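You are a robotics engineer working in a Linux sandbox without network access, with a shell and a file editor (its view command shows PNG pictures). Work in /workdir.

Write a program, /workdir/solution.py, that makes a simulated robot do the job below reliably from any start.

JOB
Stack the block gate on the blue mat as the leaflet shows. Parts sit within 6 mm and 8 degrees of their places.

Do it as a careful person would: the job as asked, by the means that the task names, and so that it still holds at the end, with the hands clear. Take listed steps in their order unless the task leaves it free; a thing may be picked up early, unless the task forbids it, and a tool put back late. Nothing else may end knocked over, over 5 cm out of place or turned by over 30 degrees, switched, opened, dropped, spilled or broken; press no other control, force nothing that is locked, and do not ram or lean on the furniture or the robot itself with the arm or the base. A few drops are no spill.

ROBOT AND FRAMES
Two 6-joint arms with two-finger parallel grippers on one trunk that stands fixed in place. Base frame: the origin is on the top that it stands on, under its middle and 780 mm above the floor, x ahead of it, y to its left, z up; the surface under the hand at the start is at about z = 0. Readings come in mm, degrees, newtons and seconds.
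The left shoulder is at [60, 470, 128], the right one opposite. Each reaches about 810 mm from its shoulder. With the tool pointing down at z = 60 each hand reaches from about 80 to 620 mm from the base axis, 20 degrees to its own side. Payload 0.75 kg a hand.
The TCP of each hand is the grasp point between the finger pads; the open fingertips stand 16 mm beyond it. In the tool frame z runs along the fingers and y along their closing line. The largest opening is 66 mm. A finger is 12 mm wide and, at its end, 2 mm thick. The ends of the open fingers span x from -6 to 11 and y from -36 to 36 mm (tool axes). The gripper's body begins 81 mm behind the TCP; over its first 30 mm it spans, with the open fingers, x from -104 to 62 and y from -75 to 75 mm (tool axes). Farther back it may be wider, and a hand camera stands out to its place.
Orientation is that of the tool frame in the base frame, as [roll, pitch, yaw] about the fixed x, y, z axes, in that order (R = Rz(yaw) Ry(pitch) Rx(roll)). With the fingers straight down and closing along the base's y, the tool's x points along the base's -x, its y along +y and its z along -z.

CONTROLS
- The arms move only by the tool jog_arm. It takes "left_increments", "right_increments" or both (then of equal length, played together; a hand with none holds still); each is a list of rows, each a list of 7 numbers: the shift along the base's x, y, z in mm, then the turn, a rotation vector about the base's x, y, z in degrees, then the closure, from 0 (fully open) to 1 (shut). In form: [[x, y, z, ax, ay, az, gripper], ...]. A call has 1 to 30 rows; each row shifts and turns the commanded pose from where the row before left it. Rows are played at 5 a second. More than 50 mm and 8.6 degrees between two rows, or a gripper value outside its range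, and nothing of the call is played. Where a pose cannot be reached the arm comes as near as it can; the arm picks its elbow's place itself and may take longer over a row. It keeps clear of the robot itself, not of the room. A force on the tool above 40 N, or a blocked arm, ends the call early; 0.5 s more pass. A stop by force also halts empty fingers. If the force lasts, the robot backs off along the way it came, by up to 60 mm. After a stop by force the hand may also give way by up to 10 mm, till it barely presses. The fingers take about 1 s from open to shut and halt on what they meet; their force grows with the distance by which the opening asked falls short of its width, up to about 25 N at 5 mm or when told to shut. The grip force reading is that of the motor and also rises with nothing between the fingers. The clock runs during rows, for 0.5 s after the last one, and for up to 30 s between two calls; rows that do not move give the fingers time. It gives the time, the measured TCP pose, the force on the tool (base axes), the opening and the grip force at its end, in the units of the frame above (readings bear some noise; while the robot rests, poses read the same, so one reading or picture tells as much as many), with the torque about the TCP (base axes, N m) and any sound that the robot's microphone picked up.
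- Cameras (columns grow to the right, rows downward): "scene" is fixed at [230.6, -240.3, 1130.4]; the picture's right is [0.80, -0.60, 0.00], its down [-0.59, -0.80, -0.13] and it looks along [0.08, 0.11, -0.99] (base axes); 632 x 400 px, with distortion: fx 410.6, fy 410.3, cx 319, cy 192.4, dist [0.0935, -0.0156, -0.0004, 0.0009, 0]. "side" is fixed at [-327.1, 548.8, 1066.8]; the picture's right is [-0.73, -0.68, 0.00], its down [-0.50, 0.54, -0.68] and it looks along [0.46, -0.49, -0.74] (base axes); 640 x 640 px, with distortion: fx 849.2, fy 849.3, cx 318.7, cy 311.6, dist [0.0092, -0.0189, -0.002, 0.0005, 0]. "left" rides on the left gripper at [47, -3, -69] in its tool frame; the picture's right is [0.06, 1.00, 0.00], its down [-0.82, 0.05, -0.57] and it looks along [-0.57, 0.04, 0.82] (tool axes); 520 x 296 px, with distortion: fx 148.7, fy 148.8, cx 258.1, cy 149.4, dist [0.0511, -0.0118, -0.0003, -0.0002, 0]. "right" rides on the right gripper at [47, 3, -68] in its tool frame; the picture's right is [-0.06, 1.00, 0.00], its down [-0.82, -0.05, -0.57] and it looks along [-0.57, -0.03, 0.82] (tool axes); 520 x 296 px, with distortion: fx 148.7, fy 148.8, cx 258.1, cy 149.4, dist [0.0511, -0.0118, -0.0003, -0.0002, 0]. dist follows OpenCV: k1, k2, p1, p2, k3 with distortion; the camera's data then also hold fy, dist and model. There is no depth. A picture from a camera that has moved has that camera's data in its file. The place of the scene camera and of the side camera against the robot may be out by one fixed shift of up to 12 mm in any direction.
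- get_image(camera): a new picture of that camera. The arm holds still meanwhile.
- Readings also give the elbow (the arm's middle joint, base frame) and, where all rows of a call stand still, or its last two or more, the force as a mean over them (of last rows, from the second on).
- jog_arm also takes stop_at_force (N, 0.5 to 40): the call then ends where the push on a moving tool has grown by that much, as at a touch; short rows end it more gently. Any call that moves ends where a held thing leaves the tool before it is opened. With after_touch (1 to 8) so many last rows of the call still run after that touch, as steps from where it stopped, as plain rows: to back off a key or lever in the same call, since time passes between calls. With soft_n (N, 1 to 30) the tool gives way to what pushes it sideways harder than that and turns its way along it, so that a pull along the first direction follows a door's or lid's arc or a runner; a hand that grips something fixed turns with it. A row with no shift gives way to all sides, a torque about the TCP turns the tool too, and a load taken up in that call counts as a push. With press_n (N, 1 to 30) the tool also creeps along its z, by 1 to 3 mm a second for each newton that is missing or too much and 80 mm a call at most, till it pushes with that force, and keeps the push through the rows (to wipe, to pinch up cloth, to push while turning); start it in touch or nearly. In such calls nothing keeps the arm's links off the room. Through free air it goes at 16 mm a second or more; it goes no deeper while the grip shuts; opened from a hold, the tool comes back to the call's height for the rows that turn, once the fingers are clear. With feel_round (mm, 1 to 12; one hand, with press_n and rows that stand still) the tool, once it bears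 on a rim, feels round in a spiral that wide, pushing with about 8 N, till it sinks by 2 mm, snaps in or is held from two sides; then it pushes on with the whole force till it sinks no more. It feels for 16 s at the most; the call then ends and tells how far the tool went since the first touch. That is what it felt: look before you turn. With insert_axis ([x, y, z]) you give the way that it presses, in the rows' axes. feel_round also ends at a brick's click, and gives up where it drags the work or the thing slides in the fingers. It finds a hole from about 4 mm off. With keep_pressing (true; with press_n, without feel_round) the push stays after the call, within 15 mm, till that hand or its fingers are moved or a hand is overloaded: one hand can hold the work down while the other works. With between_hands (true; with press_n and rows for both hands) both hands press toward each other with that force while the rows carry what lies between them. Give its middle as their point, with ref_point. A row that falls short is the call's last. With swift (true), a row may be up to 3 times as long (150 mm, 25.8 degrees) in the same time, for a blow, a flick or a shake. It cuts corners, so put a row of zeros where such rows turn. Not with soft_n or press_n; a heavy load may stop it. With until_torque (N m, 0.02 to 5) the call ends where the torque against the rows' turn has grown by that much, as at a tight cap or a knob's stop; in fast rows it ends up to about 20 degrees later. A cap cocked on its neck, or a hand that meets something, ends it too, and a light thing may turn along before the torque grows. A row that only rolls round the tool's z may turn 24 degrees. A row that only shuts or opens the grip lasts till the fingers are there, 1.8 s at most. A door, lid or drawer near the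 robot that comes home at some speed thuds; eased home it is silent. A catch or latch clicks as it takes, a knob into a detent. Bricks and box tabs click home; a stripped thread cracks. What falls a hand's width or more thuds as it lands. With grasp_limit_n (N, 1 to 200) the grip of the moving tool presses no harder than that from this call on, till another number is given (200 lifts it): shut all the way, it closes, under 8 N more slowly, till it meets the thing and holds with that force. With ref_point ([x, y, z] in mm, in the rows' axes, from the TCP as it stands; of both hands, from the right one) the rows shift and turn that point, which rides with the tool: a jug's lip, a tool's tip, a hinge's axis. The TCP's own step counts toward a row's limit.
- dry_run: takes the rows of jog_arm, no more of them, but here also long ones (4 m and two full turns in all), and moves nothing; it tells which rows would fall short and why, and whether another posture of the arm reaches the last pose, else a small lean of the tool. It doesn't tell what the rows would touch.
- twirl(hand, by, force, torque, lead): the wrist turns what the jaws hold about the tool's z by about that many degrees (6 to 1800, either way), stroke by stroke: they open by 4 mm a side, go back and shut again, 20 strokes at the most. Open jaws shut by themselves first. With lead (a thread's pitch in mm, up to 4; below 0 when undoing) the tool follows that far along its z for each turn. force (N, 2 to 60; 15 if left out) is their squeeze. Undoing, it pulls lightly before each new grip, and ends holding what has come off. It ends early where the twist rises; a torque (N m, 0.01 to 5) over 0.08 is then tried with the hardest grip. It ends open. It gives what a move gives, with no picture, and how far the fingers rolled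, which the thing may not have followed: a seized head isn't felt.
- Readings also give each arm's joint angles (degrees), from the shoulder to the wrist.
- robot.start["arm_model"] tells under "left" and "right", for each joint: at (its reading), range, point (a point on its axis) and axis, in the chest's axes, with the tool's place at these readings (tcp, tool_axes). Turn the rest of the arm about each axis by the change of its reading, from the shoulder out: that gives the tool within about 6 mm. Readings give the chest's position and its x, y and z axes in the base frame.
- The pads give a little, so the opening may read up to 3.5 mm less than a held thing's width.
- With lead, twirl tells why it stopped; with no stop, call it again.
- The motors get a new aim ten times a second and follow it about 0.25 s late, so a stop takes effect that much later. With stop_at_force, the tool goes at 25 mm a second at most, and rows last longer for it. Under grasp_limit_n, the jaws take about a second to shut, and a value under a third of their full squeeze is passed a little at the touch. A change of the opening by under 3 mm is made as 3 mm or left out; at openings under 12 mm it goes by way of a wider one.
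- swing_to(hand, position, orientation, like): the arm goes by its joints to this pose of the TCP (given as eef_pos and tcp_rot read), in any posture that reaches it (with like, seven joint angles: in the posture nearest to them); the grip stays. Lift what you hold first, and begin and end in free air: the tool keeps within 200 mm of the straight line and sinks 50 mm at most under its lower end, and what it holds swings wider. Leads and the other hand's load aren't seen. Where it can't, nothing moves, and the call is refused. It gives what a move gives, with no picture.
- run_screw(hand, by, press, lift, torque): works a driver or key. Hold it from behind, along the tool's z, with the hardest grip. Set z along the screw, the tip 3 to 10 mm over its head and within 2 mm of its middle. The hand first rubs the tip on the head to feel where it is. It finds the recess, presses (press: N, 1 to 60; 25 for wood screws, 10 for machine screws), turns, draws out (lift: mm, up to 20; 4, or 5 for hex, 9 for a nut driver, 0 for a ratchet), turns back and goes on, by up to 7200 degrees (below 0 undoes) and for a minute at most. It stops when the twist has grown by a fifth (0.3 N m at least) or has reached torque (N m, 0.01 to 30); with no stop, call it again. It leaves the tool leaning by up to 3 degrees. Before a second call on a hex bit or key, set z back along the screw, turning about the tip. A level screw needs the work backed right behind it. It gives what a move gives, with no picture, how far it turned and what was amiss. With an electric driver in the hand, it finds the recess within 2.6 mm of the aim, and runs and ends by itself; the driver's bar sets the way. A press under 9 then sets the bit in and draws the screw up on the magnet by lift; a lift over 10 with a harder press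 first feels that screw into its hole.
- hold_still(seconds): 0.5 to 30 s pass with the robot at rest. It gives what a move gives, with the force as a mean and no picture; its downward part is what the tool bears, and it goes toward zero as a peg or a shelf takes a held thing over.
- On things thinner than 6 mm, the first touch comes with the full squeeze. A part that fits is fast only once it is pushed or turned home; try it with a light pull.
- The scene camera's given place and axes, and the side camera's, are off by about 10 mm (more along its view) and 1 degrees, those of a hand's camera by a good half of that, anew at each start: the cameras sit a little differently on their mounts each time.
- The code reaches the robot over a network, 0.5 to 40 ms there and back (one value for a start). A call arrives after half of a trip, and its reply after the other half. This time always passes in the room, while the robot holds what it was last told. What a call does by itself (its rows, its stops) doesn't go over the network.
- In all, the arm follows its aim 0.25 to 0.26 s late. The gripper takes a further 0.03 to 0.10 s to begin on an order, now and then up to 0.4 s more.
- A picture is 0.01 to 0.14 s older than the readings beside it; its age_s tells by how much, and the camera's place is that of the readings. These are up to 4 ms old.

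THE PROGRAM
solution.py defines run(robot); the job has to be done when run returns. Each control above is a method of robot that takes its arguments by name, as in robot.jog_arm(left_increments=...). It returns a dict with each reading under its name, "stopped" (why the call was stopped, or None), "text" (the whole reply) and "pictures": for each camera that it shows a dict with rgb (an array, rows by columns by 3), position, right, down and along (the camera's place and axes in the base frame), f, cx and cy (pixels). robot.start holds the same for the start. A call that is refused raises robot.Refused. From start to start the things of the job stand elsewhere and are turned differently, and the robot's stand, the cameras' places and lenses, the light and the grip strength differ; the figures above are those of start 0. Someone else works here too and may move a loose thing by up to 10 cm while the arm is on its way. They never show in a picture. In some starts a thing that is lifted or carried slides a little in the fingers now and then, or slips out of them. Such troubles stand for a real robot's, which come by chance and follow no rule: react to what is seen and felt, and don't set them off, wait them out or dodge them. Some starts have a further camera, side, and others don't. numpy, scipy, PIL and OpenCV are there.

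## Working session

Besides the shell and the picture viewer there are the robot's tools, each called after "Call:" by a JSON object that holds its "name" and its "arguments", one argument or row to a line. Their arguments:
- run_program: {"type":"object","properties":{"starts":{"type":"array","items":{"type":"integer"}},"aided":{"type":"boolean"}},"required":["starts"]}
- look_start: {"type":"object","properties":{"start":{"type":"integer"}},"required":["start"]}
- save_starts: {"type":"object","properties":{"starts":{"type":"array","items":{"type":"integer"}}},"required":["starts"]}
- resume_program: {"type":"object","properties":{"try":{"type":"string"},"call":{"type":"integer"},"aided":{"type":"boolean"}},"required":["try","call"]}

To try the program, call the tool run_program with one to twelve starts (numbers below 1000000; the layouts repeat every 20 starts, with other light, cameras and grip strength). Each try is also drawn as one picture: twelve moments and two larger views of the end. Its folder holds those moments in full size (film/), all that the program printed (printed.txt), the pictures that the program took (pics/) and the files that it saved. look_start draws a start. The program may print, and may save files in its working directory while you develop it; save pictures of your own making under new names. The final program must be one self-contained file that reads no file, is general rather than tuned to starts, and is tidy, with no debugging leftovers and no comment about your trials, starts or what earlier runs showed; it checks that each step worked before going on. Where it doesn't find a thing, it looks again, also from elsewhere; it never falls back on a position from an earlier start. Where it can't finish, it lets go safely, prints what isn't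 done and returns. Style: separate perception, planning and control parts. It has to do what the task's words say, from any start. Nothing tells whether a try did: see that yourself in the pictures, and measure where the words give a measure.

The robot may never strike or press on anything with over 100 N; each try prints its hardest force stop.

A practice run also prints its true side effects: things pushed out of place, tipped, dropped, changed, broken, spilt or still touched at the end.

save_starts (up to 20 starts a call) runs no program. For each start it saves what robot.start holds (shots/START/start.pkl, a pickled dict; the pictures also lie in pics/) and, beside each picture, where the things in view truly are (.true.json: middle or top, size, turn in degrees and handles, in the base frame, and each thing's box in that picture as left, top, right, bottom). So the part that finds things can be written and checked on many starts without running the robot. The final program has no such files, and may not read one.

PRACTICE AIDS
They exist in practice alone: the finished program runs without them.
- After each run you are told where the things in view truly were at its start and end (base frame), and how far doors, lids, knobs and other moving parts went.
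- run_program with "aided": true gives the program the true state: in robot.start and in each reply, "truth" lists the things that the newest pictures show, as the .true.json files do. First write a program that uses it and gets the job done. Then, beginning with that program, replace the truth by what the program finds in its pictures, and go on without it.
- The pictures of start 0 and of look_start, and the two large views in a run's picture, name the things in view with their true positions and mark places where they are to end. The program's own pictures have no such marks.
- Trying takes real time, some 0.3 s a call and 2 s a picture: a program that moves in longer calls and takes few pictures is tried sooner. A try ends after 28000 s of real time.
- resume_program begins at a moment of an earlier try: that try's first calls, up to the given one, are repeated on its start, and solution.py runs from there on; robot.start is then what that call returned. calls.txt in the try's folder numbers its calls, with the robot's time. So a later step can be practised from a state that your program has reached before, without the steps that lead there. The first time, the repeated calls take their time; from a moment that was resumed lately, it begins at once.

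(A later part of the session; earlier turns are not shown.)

View /workdir/tmp/m0.png

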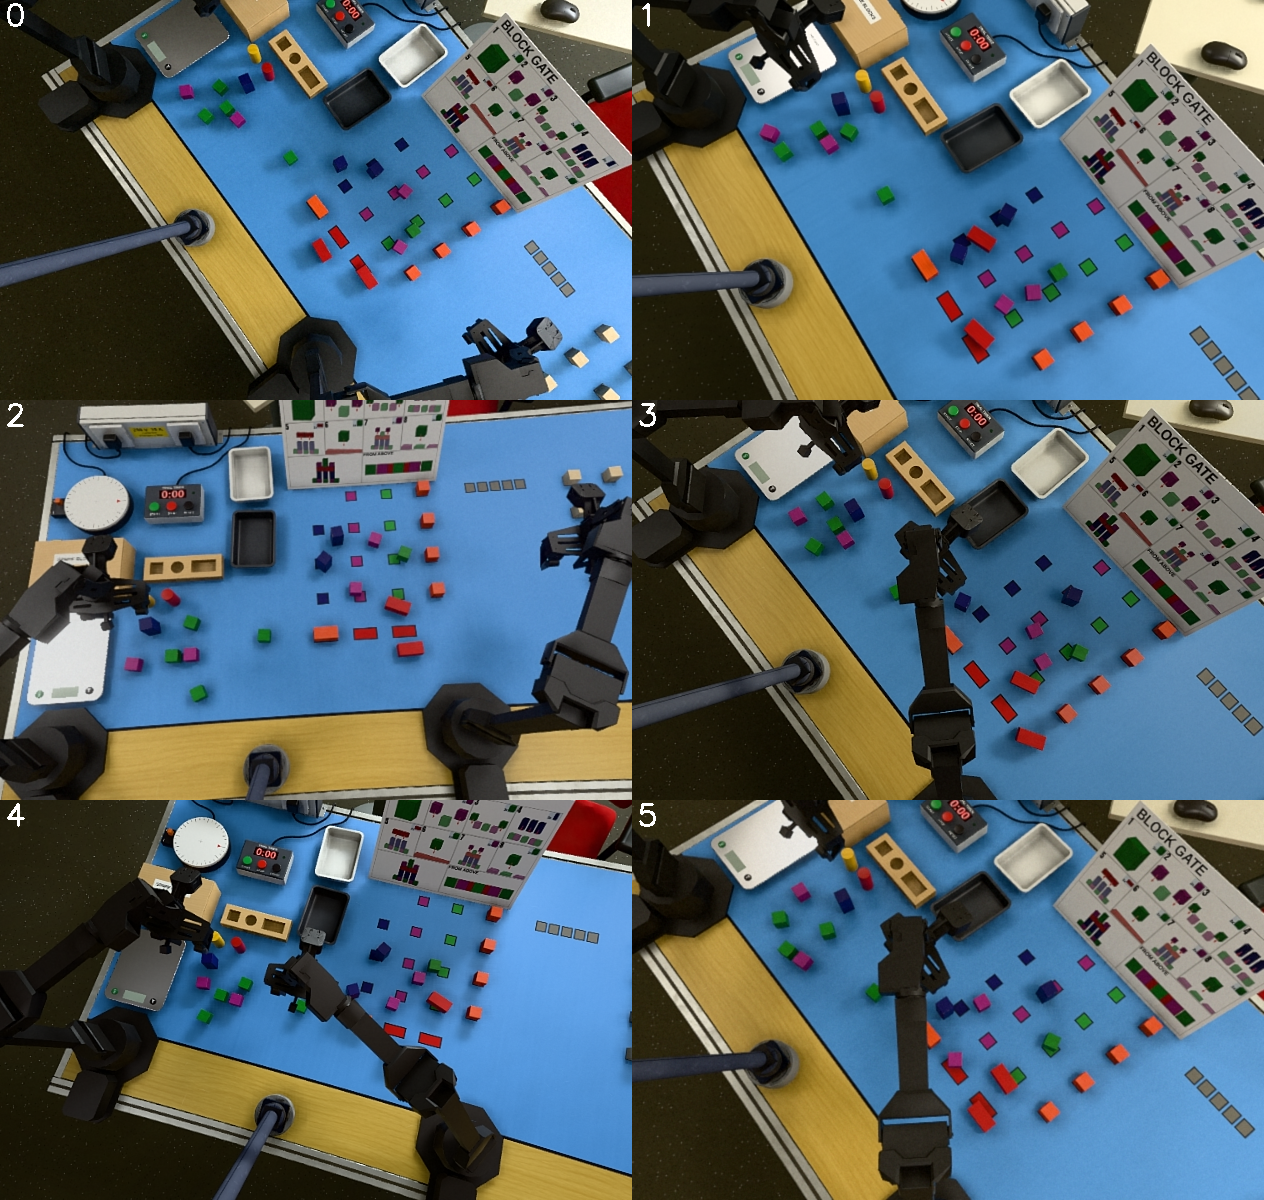

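View /workdir/tmp/m1.png

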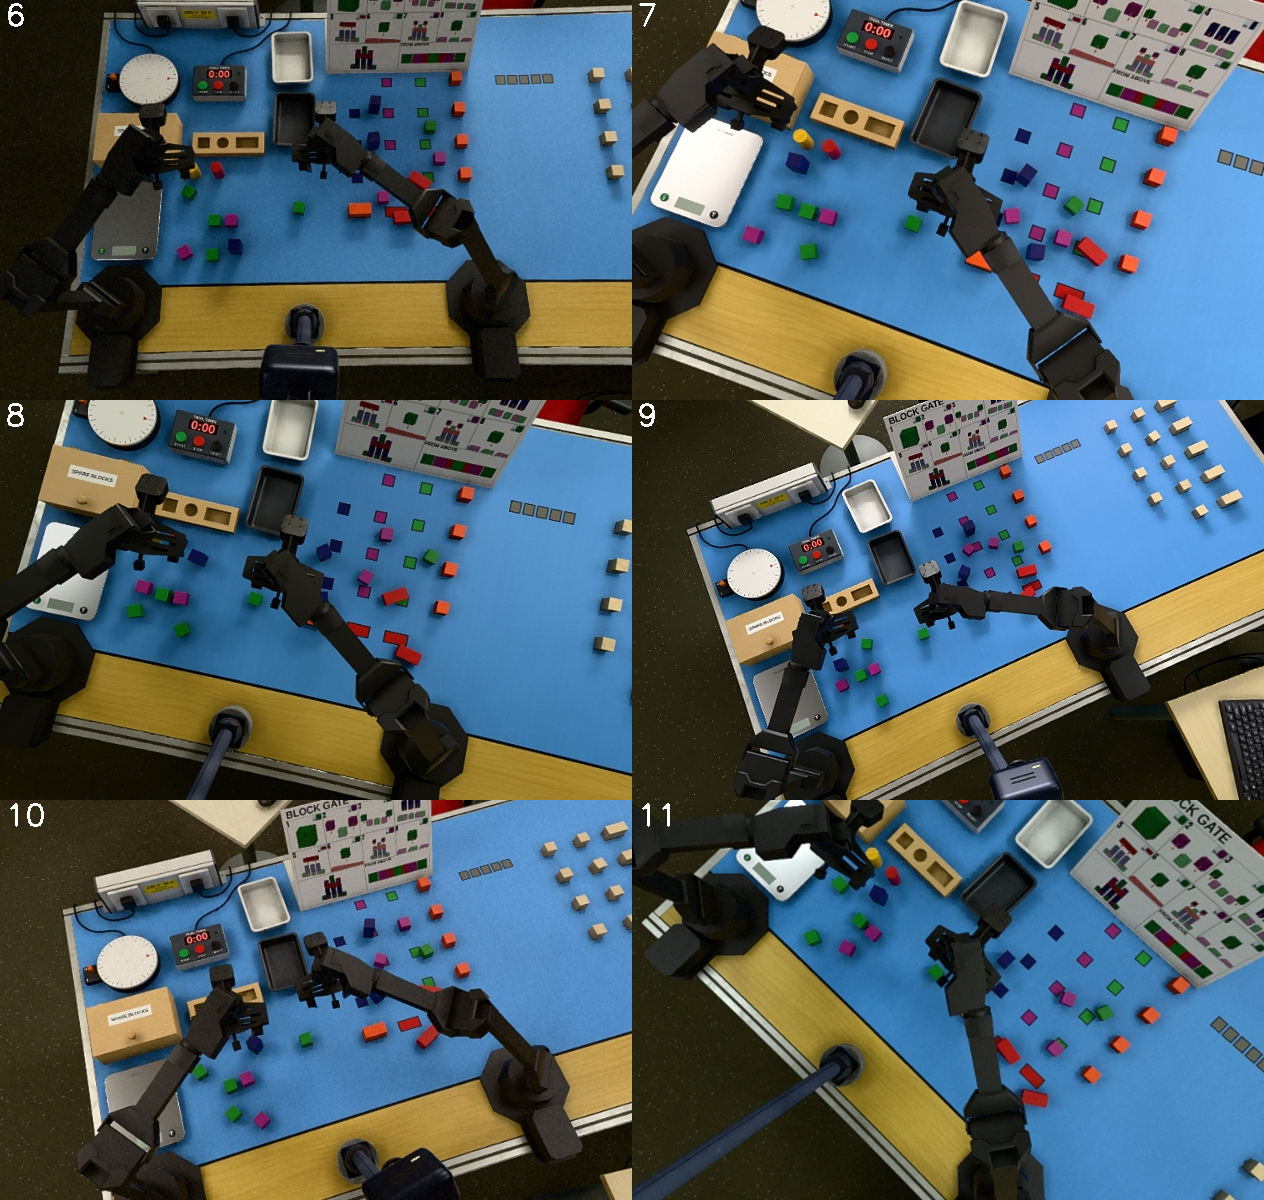

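View /workdir/tmp/m2.png

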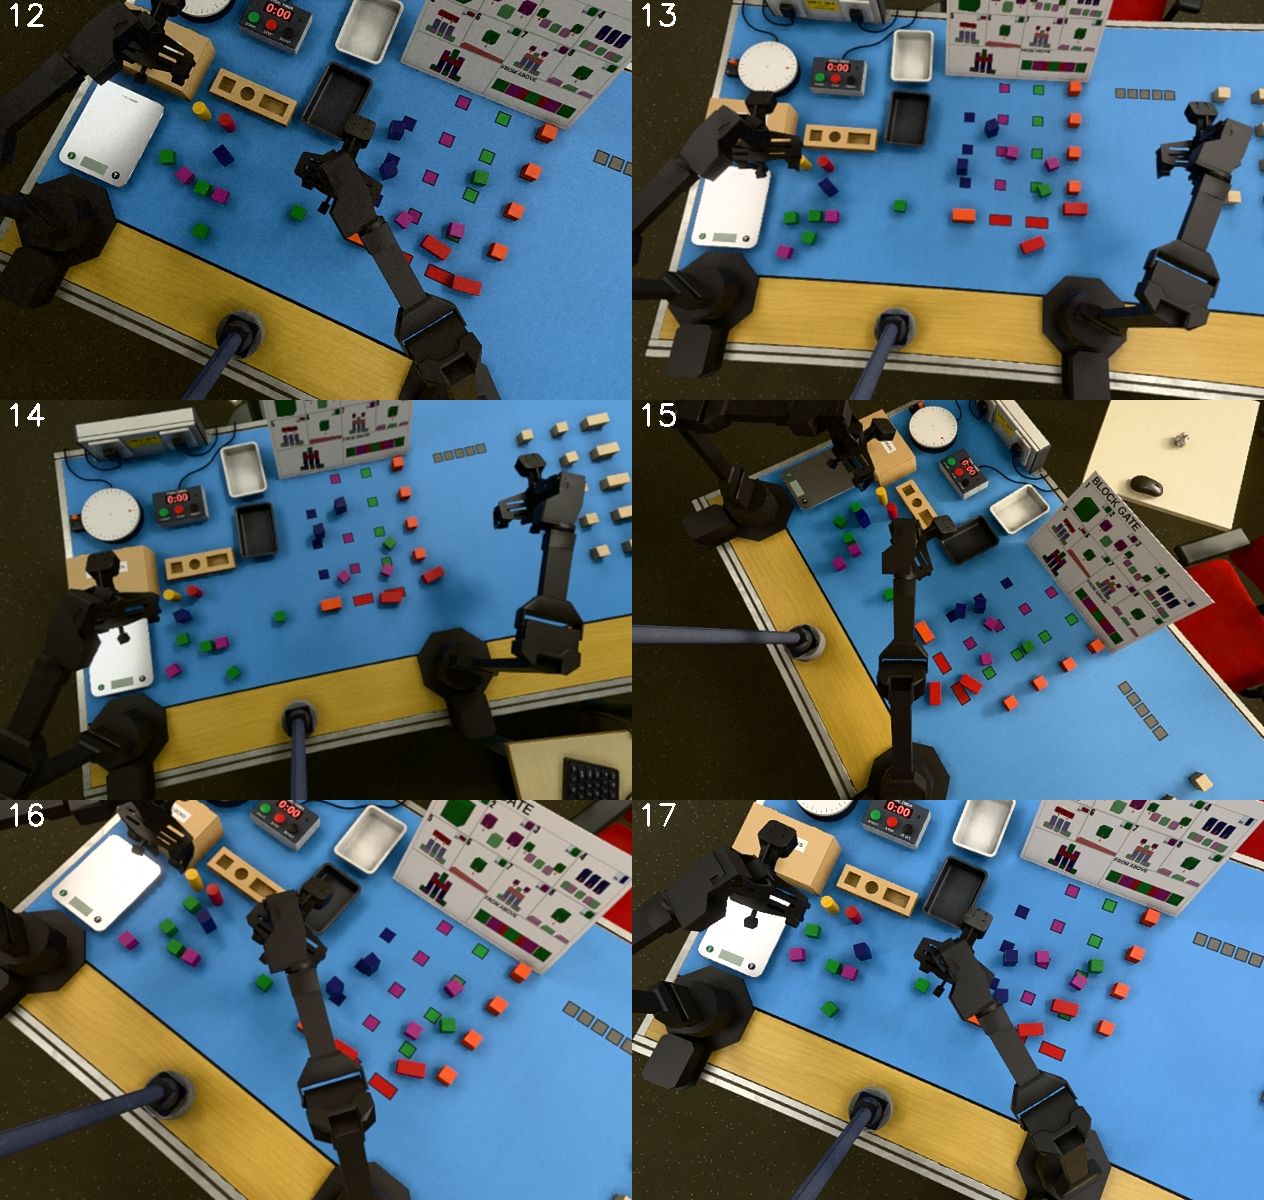

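```bash
cd /workdir; cat > tmp/truth.py <<'E'
import json,glob
def truth(i,d='shots'):
    T={}
    for f in glob.glob(f'/workdir/{d}/{i}/pics/*.true.json'):
        for t in json.load(open(f))['things']:
            T[(t['name'],tuple(t['centre']))]=t
    return list(T.values())
if __name__=='__main__':
  for i in range(20):
    T=truth(i)
    T.sort(key=lambda t:(t['name'],t['centre'][1]))
    print(i,len(T))
    import itertools
    for n,g in itertools.groupby(T,key=lambda t:t['name']):
        print('   ',n,[(int(t['centre'][0]),int(t['centre'][1]),int(t['centre'][2]),int(t['yaw']),t['tilt']) for t in g])
E
python3 tmp/truth.py; python3 -c "
import json,glob
ks=set()
for f in glob.glob('shots/*/pics/*.true.json'):
    d=json.load(open(f)); ks|=set(d.keys())
    for t in d['things']: ks|=set('t:'+k for k in t)
print(ks)"
```

```text
0 16
    green block [(470, -359, 15, -180, 0), (322, 3, 15, -180, 0), (263, 223, 15, -175, 0), (202, 239, 15, -169, 0), (282, 283, 15, -168, 0)]
    long blue block [(487, -166, 30, 179, 0), (420, -95, 30, 170, 0), (348, 243, 30, 168, 0)]
    long red block [(294, -382, 15, 178, 0), (240, -254, 15, 174, 0)]
    orange block [(400, -446, 15, -179, 0)]
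    purple block [(414, -372, 15, -160, 0), (519, -261, 15, -167, 0), (268, 178, 15, -173, 0), (199, 328, 15, 153, 0)]
    round peg [(415, 300, 30, 180, 0)]
1 16
    green block [(532, -323, 15, 177, 0), (312, 31, 15, 177, 0), (321, 212, 15, -153, 0), (170, 251, 15, -174, 0), (265, 254, 15, -178, 0)]
    long blue block [(374, -174, 30, -144, 0), (511, -160, 30, -155, 0), (340, 278, 30, 159, 0)]
    long red block [(318, -335, 15, -166, 0), (436, -171, 15, -157, 0)]
    orange block [(400, -446, 15, -179, 0), (500, -446, 15, 179, 0)]
    purple block [(462, -328, 15, 151, 0), (396, -315, 15, -161, 0), (267, 210, 15, -176, 0), (165, 309, 15, -143, 0)]
2 16
    green block [(505, -374, 15, 155, 0), (304, 3, 15, 175, 0), (174, 161, 15, -157, 0), (349, 185, 15, 160, 0), (268, 227, 15, 179, 0)]
    long blue block [(562, -198, 30, -171, 0), (490, -160, 30, -132, 0), (343, 282, 30, -169, 0)]
    long red block [(249, -357, 15, -178, 0), (362, -340, 15, 157, 0)]
    purple block [(551, -301, 15, 157, 0), (415, -237, 15, 175, 0), (268, 183, 15, -179, 0), (254, 319, 15, 172, 0)]
    round peg [(415, 235, 30, 180, 0), (415, 300, 30, 180, 0)]
3 16
    green block [(513, -365, 15, -155, 0), (277, 16, 15, 169, 0), (190, 231, 15, -161, 0), (263, 243, 15, 174, 0), (280, 311, 15, -179, 0)]
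    long blue block [(585, -256, 30, -150, 0), (379, -105, 30, -155, 0), (321, 239, 30, 174, 0)]
    long orange block [(301, -152, 15, -179, 0)]
    long red block [(301, -435, 15, -148, 0), (372, -336, 15, -155, 0)]
    purple block [(434, -328, 15, 170, 0), (467, -261, 15, 165, 0), (259, 199, 15, 176, 0), (205, 320, 15, 171, 0)]
    round peg [(415, 235, 30, 180, 0)]
4 16
    green block [(504, -317, 15, -178, 0), (293, 13, 15, 173, 0), (314, 184, 15, 173, 0), (265, 239, 15, 177, 0), (196, 264, 15, 170, 0)]
    long blue block [(502, -167, 30, 151, 0), (369, -114, 30, -149, 0), (350, 298, 30, -166, 0)]
    long orange block [(301, -152, 15, -179, 0)]
    long red block [(405, -351, 15, 159, 0), (236, -270, 15, 175, 0)]
    purple block [(457, -283, 15, -178, 0), (367, -230, 15, 172, 0), (264, 195, 15, 179, 0), (286, 300, 15, -169, 0)]
    round peg [(415, 235, 30, 180, 0)]
5 16
    green block [(504, -339, 15, -154, 0), (265, -4, 15, -170, 0), (268, 188, 15, 158, 0), (169, 203, 15, -165, 0), (199, 279, 15, 154, 0)]
    long blue block [(568, -247, 30, 171, 0), (365, -134, 30, 177, 0), (342, 219, 30, 170, 0)]
    long orange block [(301, -152, 15, -179, 0)]
    long red block [(281, -365, 15, 179, 0), (369, -335, 15, 175, 0)]
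    purple block [(312, -237, 15, 142, 0), (441, -174, 15, 171, 0), (181, 160, 15, -163, 0), (277, 309, 15, 177, 0)]
    round peg [(415, 235, 30, 180, 0)]
6 16
    green block [(544, -362, 15, 172, 0), (308, 13, 15, 174, 0), (276, 239, 15, 178, 0), (183, 240, 15, -175, 0), (358, 312, 15, 153, 0)]
    long blue block [(610, -206, 30, 173, 0), (498, -197, 30, -174, 0), (201, 180, 30, 177, 0)]
    long orange block [(301, -152, 15, -179, 0)]
    long red block [(381, -320, 15, 143, 0), (278, -272, 15, -177, 0)]
    purple block [(447, -380, 15, 180, 0), (336, -218, 15, 180, 0), (275, 194, 15, -180, 0), (191, 313, 15, -150, 0)]
    round peg [(415, 300, 30, 180, 0)]
7 16
    green block [(480, -303, 15, 157, 0), (324, 11, 15, 179, 0), (193, 197, 15, -151, 0), (272, 232, 15, -177, 0), (274, 287, 15, -170, 0)]
    long blue block [(353, -254, 30, -169, 0), (505, -184, 30, 162, 0), (361, 291, 30, -173, 0)]
    long red block [(279, -372, 15, 178, 0), (398, -367, 15, 157, 0)]
    purple block [(404, -301, 15, -178, 0), (413, -184, 15, -155, 0), (275, 188, 15, -175, 0), (187, 321, 15, -179, 0)]
    round peg [(415, 235, 30, 180, 0), (415, 300, 30, 180, 0)]
8 16
    green block [(521, -394, 15, 161, 0), (317, 17, 15, 175, 0), (203, 175, 15, -144, 0), (278, 241, 15, -180, 0), (223, 297, 15, -157, 0)]
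    long blue block [(355, -145, 30, -165, 0), (469, -125, 30, -144, 0), (385, 177, 30, 170, 0)]
    long red block [(266, -387, 15, 166, 0), (402, -325, 15, -149, 0)]
    purple block [(552, -271, 15, -174, 0), (433, -243, 15, 161, 0), (278, 197, 15, -178, 0), (286, 291, 15, 177, 0)]
    round peg [(415, 235, 30, 180, 0), (415, 300, 30, 180, 0)]
9 16
    green block [(436, -368, 15, 168, 0), (298, 31, 15, 175, 0), (342, 203, 15, 153, 0), (164, 223, 15, -176, 0), (259, 255, 15, -180, 0)]
    long blue block [(557, -246, 30, 180, 0), (424, -167, 30, -139, 0), (311, 296, 30, 180, 0)]
    long red block [(349, -355, 15, 170, 0), (277, -316, 15, -165, 0)]
    purple block [(481, -301, 15, 146, 0), (494, -216, 15, -156, 0), (260, 210, 15, -178, 0), (255, 317, 15, -174, 0)]
    round peg [(415, 235, 30, 180, 0), (415, 300, 30, 180, 0)]
10 16
    green block [(485, -372, 15, -173, 0), (333, 31, 15, -179, 0), (271, 250, 15, -174, 0), (200, 260, 15, -150, 0), (330, 317, 15, -162, 0)]
    long blue block [(599, -239, 30, 160, 0), (398, -194, 30, -161, 0), (356, 163, 30, -144, 0)]
    long orange block [(301, -152, 15, -179, 0)]
    long red block [(362, -333, 15, 155, 0), (244, -282, 15, -153, 0)]
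    purple block [(588, -345, 15, 178, 0), (497, -238, 15, 144, 0), (163, 196, 15, -151, 0), (276, 206, 15, -172, 0)]
    round peg [(415, 235, 30, 180, 0)]
11 16
    green block [(530, -368, 15, 162, 0), (319, -5, 15, 175, 0), (279, 219, 15, -180, 0), (168, 273, 15, 157, 0), (310, 317, 15, 176, 0)]
    long blue block [(387, -118, 30, -142, 0), (458, -108, 30, 178, 0), (356, 226, 30, -161, 0)]
    long red block [(264, -388, 15, -148, 0), (302, -267, 15, 169, 0)]
    purple block [(385, -343, 15, 179, 0), (495, -283, 15, -158, 0), (280, 175, 15, -178, 0), (209, 194, 15, -163, 0)]
    round peg [(415, 235, 30, 180, 0), (415, 300, 30, 180, 0)]
12 16
{'t:yaw', 't:size', 'things', 't:shut_open', 'time_s', 't:name', 't:foot_top_z', 't:pivot', 't:axis', 't:tilt', 't:moves', 't:centre', 't:box', 't:now', 't:handles'}Traceback (most recent call last):
  File "/workdir/tmp/truth.py", line 15, in <module>
    print('   ',n,[(int(t['centre'][0]),int(t['centre'][1]),int(t['centre'][2]),int(t['yaw']),t['tilt']) for t in g])
                                                                                    ~^^^^^^^
KeyError: 'yaw'
```

Call:
{"name": "look_start", "arguments": {
  "start": 9
}}

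```text
t: 0.0
left_eef_pos: [337.8, 246.4, 261.4]
left_tcp_rot: [179.6, -0.6, 179.8]
left_contact_force: [-0.9, 0.9, -0.8]
left_wrist_torque: [-0.02, 0.06, 0.0]
left_grip_width: 65.9
left_grip_force: 0.0
left_joint angles: [38.8, 0.3, 0.0, 83.4, 0.1, 97.2, 38.6]
left_elbow: [108.0, 432.0, 428.0]
right_eef_pos: [284.9, -45.6, 243.5]
right_tcp_rot: [-179.2, -0.5, -179.8]
right_contact_force: [-1.0, 0.6, 0.2]
right_wrist_torque: [-0.01, 0.05, 0.02]
right_grip_width: 65.9
right_grip_force: 0.1
right_joint angles: [62.1, 28.1, 0.0, 46.7, 0.1, 106.2, 61.8]
right_elbow: [151.3, -299.2, 365.1]
chest position: [-0.0, -0.1, 128.0]
chest axes: [[1.0, -0.0004, 0.0], [0.0004, 1.0, 0.0], [0.0, 0.0, 1.0]]
pictures: runs/002_start9/pics/000_scene.png, runs/002_start9/pics/000_right.png, runs/002_start9/pics/000_left.png, runs/002_start9/pics/000_side.png
```

View /workdir/runs/002_start9/pics/000_scene.png

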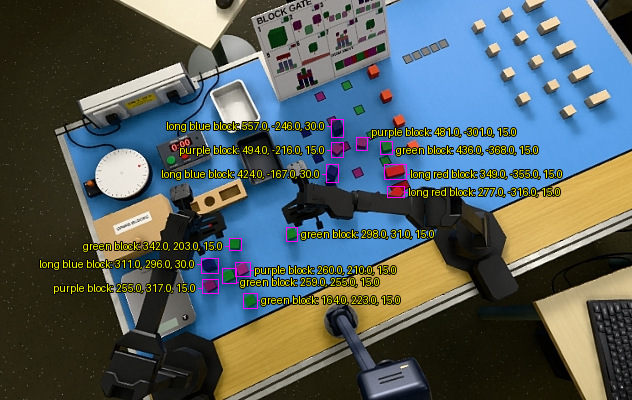

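View /workdir/runs/002_start9/pics/000_side.png

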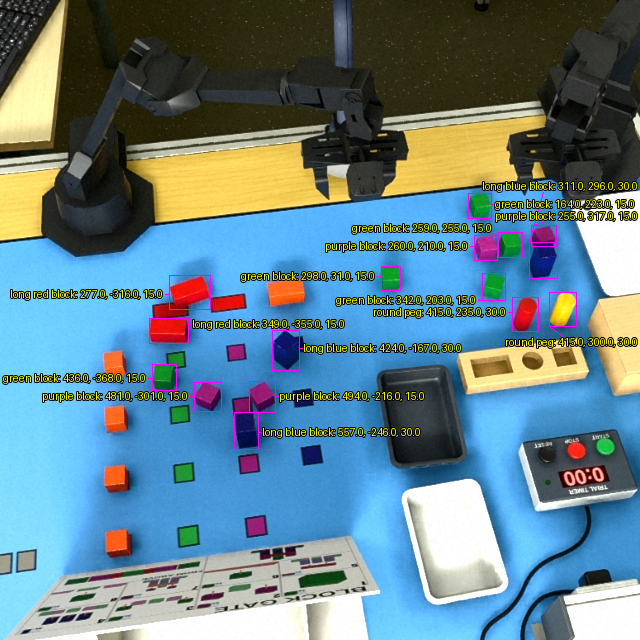

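```bash
cd /workdir; sed -i "s/int(t\['yaw'\]),t\['tilt'\]/int(t.get('yaw',0)),t.get('tilt')/" tmp/truth.py; python3 tmp/truth.py | tail -n 62; grep -l pivot shots/*/pics/*.true.json | head -1 | xargs python3 -c "
import sys,json
print([t for t in json.load(open(sys.argv[1]))['things'] if 'pivot' in t])"
```

```text
    long red block [(362, -333, 15, 155, 0), (244, -282, 15, -153, 0)]
    purple block [(588, -345, 15, 178, 0), (497, -238, 15, 144, 0), (163, 196, 15, -151, 0), (276, 206, 15, -172, 0)]
    round peg [(415, 235, 30, 180, 0)]
11 16
    green block [(530, -368, 15, 162, 0), (319, -5, 15, 175, 0), (279, 219, 15, -180, 0), (168, 273, 15, 157, 0), (310, 317, 15, 176, 0)]
    long blue block [(387, -118, 30, -142, 0), (458, -108, 30, 178, 0), (356, 226, 30, -161, 0)]
    long red block [(264, -388, 15, -148, 0), (302, -267, 15, 169, 0)]
    purple block [(385, -343, 15, 179, 0), (495, -283, 15, -158, 0), (280, 175, 15, -178, 0), (209, 194, 15, -163, 0)]
    round peg [(415, 235, 30, 180, 0), (415, 300, 30, 180, 0)]
12 16
    block box lid [(498, 450, 72, 0, None)]
    green block [(540, -349, 15, -170, 0), (293, -2, 15, 175, 0), (164, 181, 15, -178, 0), (255, 222, 15, 180, 0), (286, 328, 15, -151, 0)]
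    long blue block [(467, -151, 30, -138, 0), (561, -130, 30, -162, 0), (341, 209, 30, 152, 0)]
    long red block [(300, -409, 15, -171, 0), (351, -318, 15, 170, 0)]
    purple block [(406, -345, 15, -170, 0), (379, -229, 15, 163, 0), (255, 177, 15, -178, 0), (265, 273, 15, 164, 0)]
    round peg [(415, 300, 30, 180, 0)]
13 16
    green block [(386, -367, 15, -156, 0), (315, 23, 15, 176, 0), (272, 246, 15, -179, 0), (212, 254, 15, 167, 0), (262, 309, 15, -167, 0)]
    long blue block [(554, -214, 30, -154, 0), (434, -140, 30, 178, 0), (349, 219, 30, -138, 0)]
    long red block [(339, -449, 15, -178, 0), (234, -338, 15, -155, 0)]
    purple block [(463, -387, 15, -156, 0), (489, -277, 15, 172, 0), (273, 202, 15, -177, 0), (171, 310, 15, 169, 0)]
    round peg [(415, 235, 30, 180, 0), (415, 300, 30, 180, 0)]
14 16
    green block [(451, -366, 15, -144, 0), (295, 4, 15, 176, 0), (162, 164, 15, -150, 0), (252, 227, 15, -179, 0), (285, 291, 15, -170, 0)]
    long blue block [(594, -241, 30, -170, 0), (526, -161, 30, -174, 0), (350, 279, 30, -164, 0)]
    long red block [(329, -470, 15, -164, 0), (286, -331, 15, 169, 0)]
    orange block [(400, -446, 15, -179, 0), (500, -446, 15, 179, 0)]
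    purple block [(370, -340, 15, 143, 0), (376, -208, 15, -149, 0), (254, 183, 15, -177, 0), (203, 330, 15, -155, 0)]
15 16
    green block [(532, -348, 15, 178, 0), (272, 2, 15, 170, 0), (255, 229, 15, 174, 0), (259, 294, 15, -154, 0), (326, 311, 15, 179, 0)]
    long blue block [(480, -174, 30, 144, 0), (423, -156, 30, -127, 0), (324, 261, 30, -171, 0)]
    long orange block [(301, -152, 15, -179, 0)]
    long red block [(335, -346, 15, -155, 0), (238, -315, 15, 150, 0)]
    purple block [(410, -313, 15, 159, 0), (479, -233, 15, -161, 0), (191, 168, 15, -179, 0), (252, 184, 15, 176, 0)]
    round peg [(415, 235, 30, -180, 0)]
16 16
    green block [(494, -386, 15, -144, 0), (319, 4, 15, -179, 0), (257, 223, 15, -174, 0), (365, 269, 15, 176, 0), (286, 272, 15, 171, 0)]
    long blue block [(502, -167, 30, 167, 0), (406, -136, 30, 173, 0), (351, 206, 30, 162, 0)]
    long red block [(364, -377, 15, -153, 0), (303, -239, 15, -175, 0)]
    purple block [(576, -349, 15, 164, 0), (437, -334, 15, -176, 0), (263, 179, 15, -172, 0), (204, 324, 15, 174, 0)]
    round peg [(415, 235, 30, 180, 0), (415, 300, 30, 180, 0)]
17 16
    green block [(534, -370, 15, -162, 0), (321, 8, 15, 176, 0), (177, 194, 15, 159, 0), (278, 232, 15, -179, 0), (340, 317, 15, -166, 0)]
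    long blue block [(371, -182, 30, -159, 0), (468, -168, 30, -158, 0), (339, 177, 30, -142, 0)]
    long orange block [(301, -152, 15, -179, 0)]
    long red block [(407, -338, 15, -173, 0), (325, -281, 15, -153, 0)]
    purple block [(481, -346, 15, 168, 0), (504, -241, 15, -156, 0), (279, 187, 15, -177, 0), (270, 327, 15, -151, 0)]
    round peg [(415, 300, 30, 180, 0)]
18 16
    green block [(478, -378, 15, -167, 0), (311, 9, 15, 175, 0), (182, 167, 15, 171, 0), (271, 233, 15, -180, 0), (256, 291, 15, 160, 0)]
    long blue block [(406, -188, 30, -158, 0), (492, -115, 30, -153, 0), (367, 174, 30, -166, 0)]
    long orange block [(301, -152, 15, -179, 0)]
    long red block [(370, -310, 15, -179, 0), (249, -264, 15, -150, 0)]
    purple block [(572, -316, 15, 147, 0), (465, -219, 15, 150, 0), (272, 188, 15, -178, 0), (174, 309, 15, 179, 0)]
    round peg [(415, 300, 30, 180, 0)]
19 16
    green block [(430, -330, 15, 160, 0), (322, 20, 15, -178, 0), (201, 190, 15, -162, 0), (356, 222, 15, -178, 0), (257, 239, 15, -173, 0)]
    long blue block [(561, -245, 30, 148, 0), (394, -112, 30, -167, 0), (337, 294, 30, -150, 0)]
    long red block [(343, -348, 15, 163, 0), (253, -331, 15, -141, 0)]
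    orange block [(400, -446, 15, -179, 0)]
    plain block [(400, -850, 15, 179, 0)]
    purple block [(501, -348, 15, -170, 0), (438, -269, 15, 169, 0), (263, 195, 15, -171, 0), (237, 307, 15, -172, 0)]
[{'name': 'block box lid', 'centre': [498.0, 450.0, 72.0], 'handles': [[450.0, 450.0, 95.0]], 'moves': 'turns', 'axis': [0.0, 1.0, 0.0], 'pivot': [571.0, 450.0, 69.0], 'now': -0.0, 'shut_open': [0.0, 104.0], 'box': [259, 81, 421, 167]}]
```

```bash
cd /workdir; cat > tmp/leaf.py <<'E'
import pickle,cv2,numpy as np
S=[pickle.load(open(f'shots/{i}/start.pkl','rb')) for i in range(20)]
def und(p):
    K=np.array([[p['f'],0,p['cx']],[0,p['fy'],p['cy']],[0,0,1]])
    return K,np.array(p['dist'])
# reference from side 0
p=S[0]['pictures']['side']; K,D=und(p)
im=cv2.undistort(p['rgb'],K,D)
src=np.float32([[50+57/4.5,355/4.5],[50+412/4.5,1040/4.5],[50+1125/4.5,600/4.5],[50+865/4.5,-25/4.5]])
W,H=1400,1150
dst=np.float32([[0,0],[0,H],[W,H],[W,0]])
ref=cv2.warpPerspective(im,cv2.getPerspectiveTransform(src,dst),(W,H),flags=cv2.INTER_CUBIC)
sift=cv2.SIFT_create(contrastThreshold=0.01)
kr,dr=sift.detectAndCompute(cv2.cvtColor(ref,cv2.COLOR_RGB2GRAY),None)
R0=np.array([p['right'],p['down'],p['along']])
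outs=[]
for i,s in enumerate(S):
  for c in('side','scene'):
    q=s['pictures'][c]; K2,D2=und(q)
    im=cv2.undistort(q['rgb'],K2,D2)
    big=cv2.resize(im,None,fx=4,fy=4,interpolation=cv2.INTER_CUBIC)
    k,d=sift.detectAndCompute(cv2.cvtColor(big,cv2.COLOR_RGB2GRAY),None)
    m=[a for a,b in cv2.BFMatcher().knnMatch(d,dr,k=2) if a.distance<.8*b.distance]
    if len(m)<10: continue
    Hh,inl=cv2.findHomography(np.float32([k[a.queryIdx].pt for a in m]),np.float32([kr[a.trainIdx].pt for a in m]),cv2.RANSAC,8)
    if Hh is None or inl.sum()<15: continue
    w=cv2.warpPerspective(big,Hh,(W,H),flags=cv2.INTER_CUBIC)
    try:
        M=np.eye(3,dtype=np.float32)
        g=lambda a:cv2.resize(cv2.cvtColor(a,cv2.COLOR_RGB2GRAY),None,fx=.5,fy=.5,interpolation=cv2.INTER_AREA).astype(np.float32)
        cc,M=cv2.findTransformECC(g(ref),g(w),M,cv2.MOTION_HOMOGRAPHY,(3,60,1e-6),(g(w)>0).astype(np.uint8),5)
        Sx=np.diag([2,2,1.]);M=Sx@M@np.linalg.inv(Sx)
        w=cv2.warpPerspective(big,np.linalg.inv(M)@Hh,(W,H),flags=cv2.INTER_CUBIC)
    except Exception as e: continue
    print(i,c,inl.sum(),round(cc,3))
    if cc>.85: outs.append((c,w))
acc=0;n=0
for c,w in outs:
    if c!='side':continue
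    m=(w.sum(2)>0)[...,None]; w=w/np.median(w[m[...,0]],0)*200
    acc=acc+w*m;n=n+m
a=np.clip(acc/np.maximum(n,1),0,255).astype(np.uint8)
cv2.imwrite('tmp/leaf.png',a[:,:,::-1])
th=[cv2.resize(w,(280,230),interpolation=cv2.INTER_AREA) for c,w in outs]
while len(th)%6: th.append(th[0]*0)
cv2.imwrite('tmp/leafs.png',np.vstack([np.hstack(th[k:k+6]) for k in range(0,len(th),6)])[:,:,::-1])
E
python3 tmp/leaf.py
```

```text
0 side 686 1.0
0 scene 213 0.98
1 side 49 0.274
1 scene 173 0.982
2 side 206 0.986
2 scene 92 0.953
3 side 238 0.987
3 scene 202 0.975
4 scene 136 0.952
5 side 266 0.991
5 scene 197 0.984
6 side 239 0.98
6 scene 67 0.956
7 side 266 0.98
7 scene 115 0.968
8 side 235 0.987
8 scene 72 0.95
9 scene 93 0.968
10 side 270 0.986
10 scene 149 0.96
11 side 184 0.985
11 scene 168 0.979
12 side 265 0.979
12 scene 105 0.959
13 side 197 0.982
13 scene 67 0.948
14 side 249 0.99
14 scene 45 0.891
15 side 252 0.983
15 scene 177 0.979
16 scene 159 0.987
17 side 225 0.98
17 scene 122 0.948
18 side 79 0.101
18 scene 122 0.948
19 side 224 0.815
19 scene 71 0.961
```

View /workdir/tmp/leaf.png

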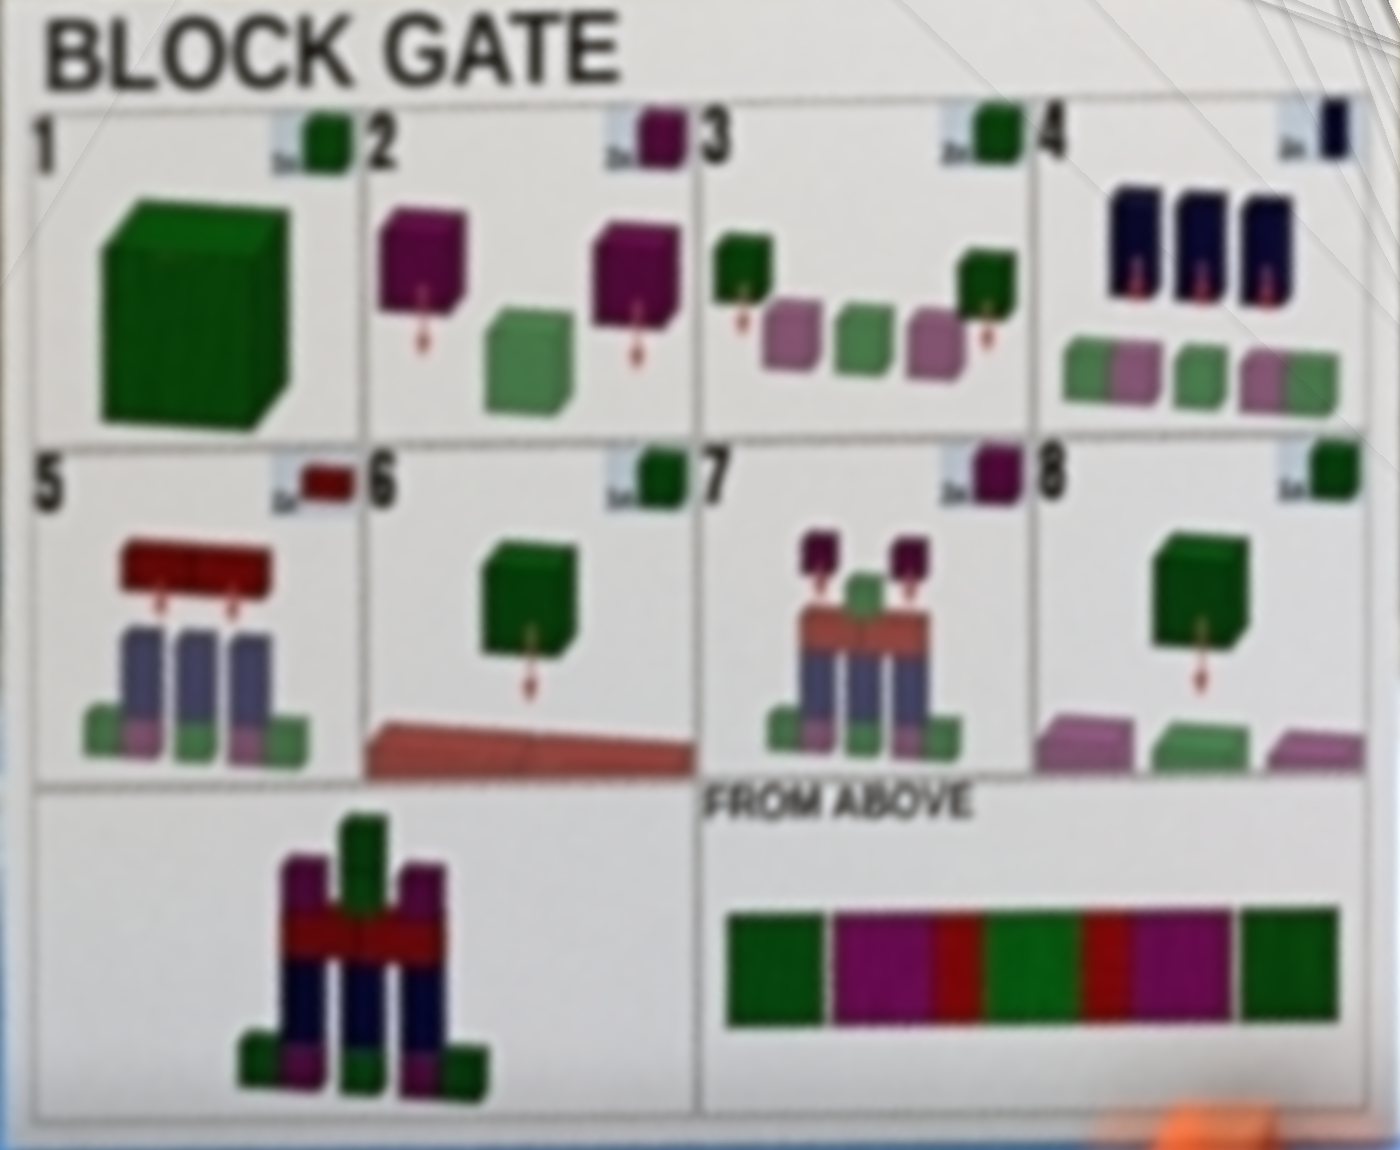

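```bash
cd /workdir; python3 -c "
import cv2,numpy as np
a=cv2.imread('tmp/leaf.png').astype(float)
r=a[945:995].mean(0)
g=np.linalg.norm(np.gradient(r,axis=0),axis=1)
from scipy.signal import find_peaks
pk=find_peaks(g[705:1360],height=2)[0]+705
print([(int(p),round(g[p],1)) for p in pk])
for x in range(815,845,2): print(x,r[x].round())
for x in range(1222,1252,2): print(x,r[x].round())
cv2.imwrite('tmp/a.png',np.vstack([cv2.resize(a[880:1050,700:1370],None,fx=2,fy=2),cv2.resize(a[790:1125,200:535],(1340,1340))[:1200]]))
"
```

```text
[(726, np.float64(26.3)), (823, np.float64(18.0)), (833, np.float64(15.3)), (845, np.float64(2.4)), (931, np.float64(3.8)), (982, np.float64(6.1)), (1080, np.float64(6.1)), (1133, np.float64(3.5)), (1219, np.float64(2.3)), (1231, np.float64(16.0)), (1241, np.float64(19.7)), (1339, np.float64(28.5))]
815 [18. 62. 17.]
817 [26. 66. 26.]
819 [39. 73. 40.]
821 [57. 85. 60.]
823 [ 79. 100.  83.]
825 [100. 114. 106.]
827 [115. 121. 123.]
829 [118. 117. 129.]
831 [110. 101. 125.]
833 [ 95.  79. 113.]
835 [ 80.  56. 101.]
837 [69. 38. 92.]
839 [64. 25. 88.]
841 [63. 18. 88.]
843 [65. 14. 91.]
1222 [58. 15. 86.]
1224 [59. 21. 86.]
1226 [63. 32. 89.]
1228 [73. 49. 97.]
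1230 [ 88.  72. 110.]
1232 [104.  96. 123.]
1234 [116. 115. 131.]
1236 [116. 123. 129.]
1238 [103. 118. 114.]
1240 [ 82. 103.  90.]
1242 [57. 86. 64.]
1244 [37. 72. 42.]
1246 [23. 64. 27.]
1248 [16. 60. 18.]
1250 [12. 60. 12.][ WARN:0@0.720] global loadsave.cpp:1063 imwrite_ Unsupported depth image for selected encoder is fallbacked to CV_8U.
```

View /workdir/tmp/a.png

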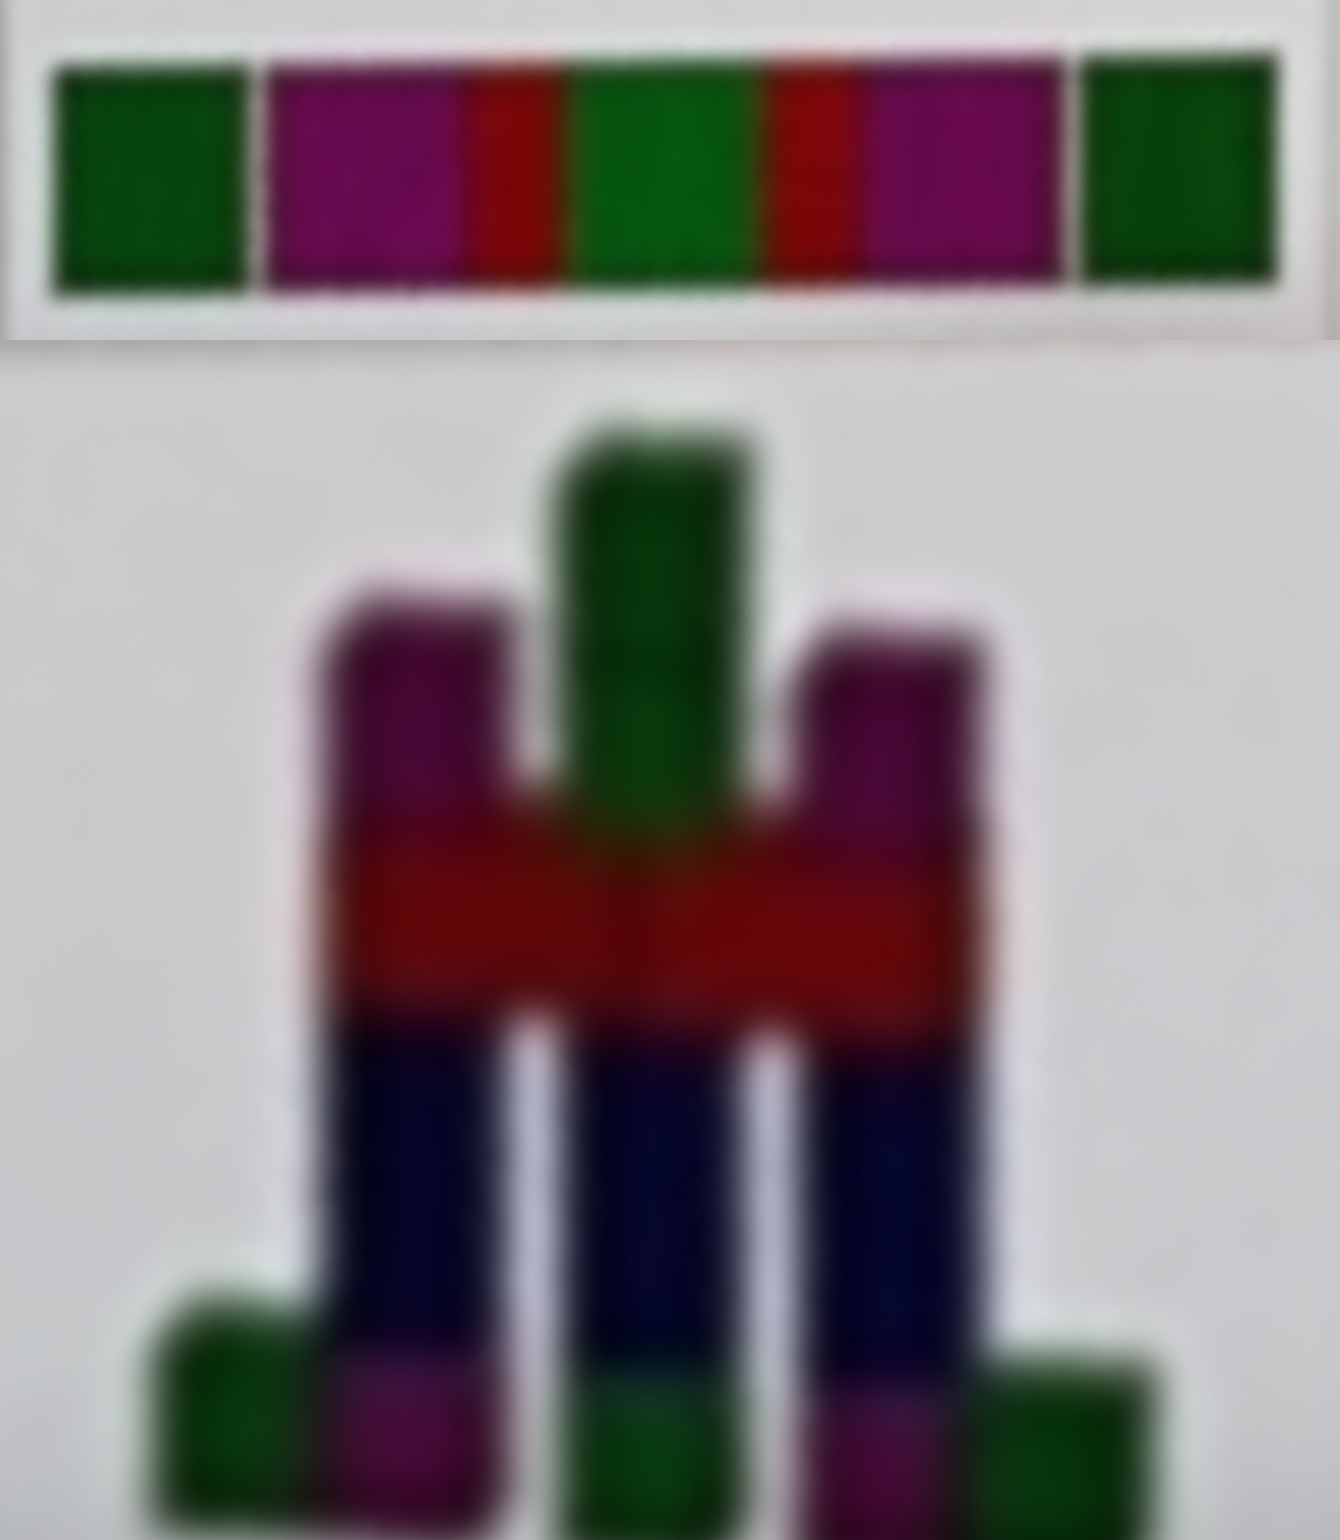

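```bash
cd /workdir; cat > tmp/explib.py <<'E'
import numpy as np, pickle, time
from scipy.spatial.transform import Rotation as Rot
LOG=[]
class Rec:
    def __init__(s,robot): s.r=robot; s.last=robot.start; LOG.append(('start',{},dict(robot.start)))
    def __getattr__(s,n):
        f=getattr(s.r,n)
        def g(**k):
            t=time.time(); r=f(**k); r=dict(r); r['wall']=time.time()-t
            LOG.append((n,k,r))
            if 'left_eef_pos' in r: s.last=r
            return r
        return g
def save(): pickle.dump(LOG,open('log.pkl','wb'))
def RM(rpy): return Rot.from_euler('xyz',rpy,degrees=True).as_matrix()
def down(yaw): return Rot.from_euler('z',yaw,degrees=True).as_matrix()@np.diag([-1,1,-1.])
class Arm:
    def __init__(s,rb,side):
        s.rb=rb;s.side=side;s.p=np.array(rb.last[side+'_eef_pos'],float);s.R=RM(rb.last[side+'_tcp_rot']);s.g=0
    def go(s,p=None,R=None,g=None,step=30,hold=0,**k):
        p=s.p if p is None else np.array(p,float);R=s.R if R is None else R
        if g is not None:s.g=g
        d=p-s.p;w=Rot.from_matrix(R@s.R.T).as_rotvec(degrees=True)
        n=int(max(1,np.ceil(np.linalg.norm(d)/step),np.ceil(np.linalg.norm(w)/7)))
        rows=[[*map(float,d/n),*map(float,w/n),s.g]]*n+[[0,0,0,0,0,0,s.g]]*hold
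        for i in range(0,len(rows),30):
            r=s.rb.jog_arm(**{s.side+'_increments':rows[i:i+30]},**k)
        s.p=p;s.R=R
        e=np.array(r[s.side+'_eef_pos'])-p;ew=Rot.from_matrix(RM(r[s.side+'_tcp_rot'])@R.T).as_rotvec(degrees=True)
        print(s.side,'t%.1f'%r['t'],'cmd',p.round(1),'err',e.round(1),ew.round(1),'F',r[s.side+'_contact_force'],'w',r[s.side+'_grip_width'],r[s.side+'_grip_force'],r['stopped'],list(r.get('pictures',{})),'%.2f'%r['wall'])
        LOG[-1][2]['cmd']=(s.side,p.copy(),R.copy())
        return r
    def pic(s):
        r=s.rb.get_image(camera=s.side); print('pic',list(r.keys()),'%.2f'%r['wall']); return r
E
cat tmp/explib.py > solution.py; cat >> solution.py <<'E'
def run(robot):
    rb=Rec(robot)
    try:
        T=robot.start['truth']; print(T if not isinstance(T,list) else T[:2])
        A=Arm(rb,'right')
        r=A.go(A.p); print(r['text'])
        A.go([470,-400,220]); r=A.pic(); print(r['text'])
        A.go([470,-359,120],down(0)); A.pic()
        A.go([470,-359,70]); A.pic()
        A.go([470,-359,200])
        A.go([322,-40,200],down(90)); A.pic()
        A.go([322,3,120]); A.pic()
        A.go([322,3,80]); A.pic()
        A.go(hold=5)
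        for ax in range(3):
            for sgn in (1,-1):
                for k in range(6):
                    d=np.zeros(3);d[ax]=sgn*1.5
                    A.go(A.p+d)
                    if k%2: A.pic()
        for g in (.3,.55,1,0):
            A.go(g=g,hold=4);A.pic()
    finally: save()
E
```

```text
(no output)
```

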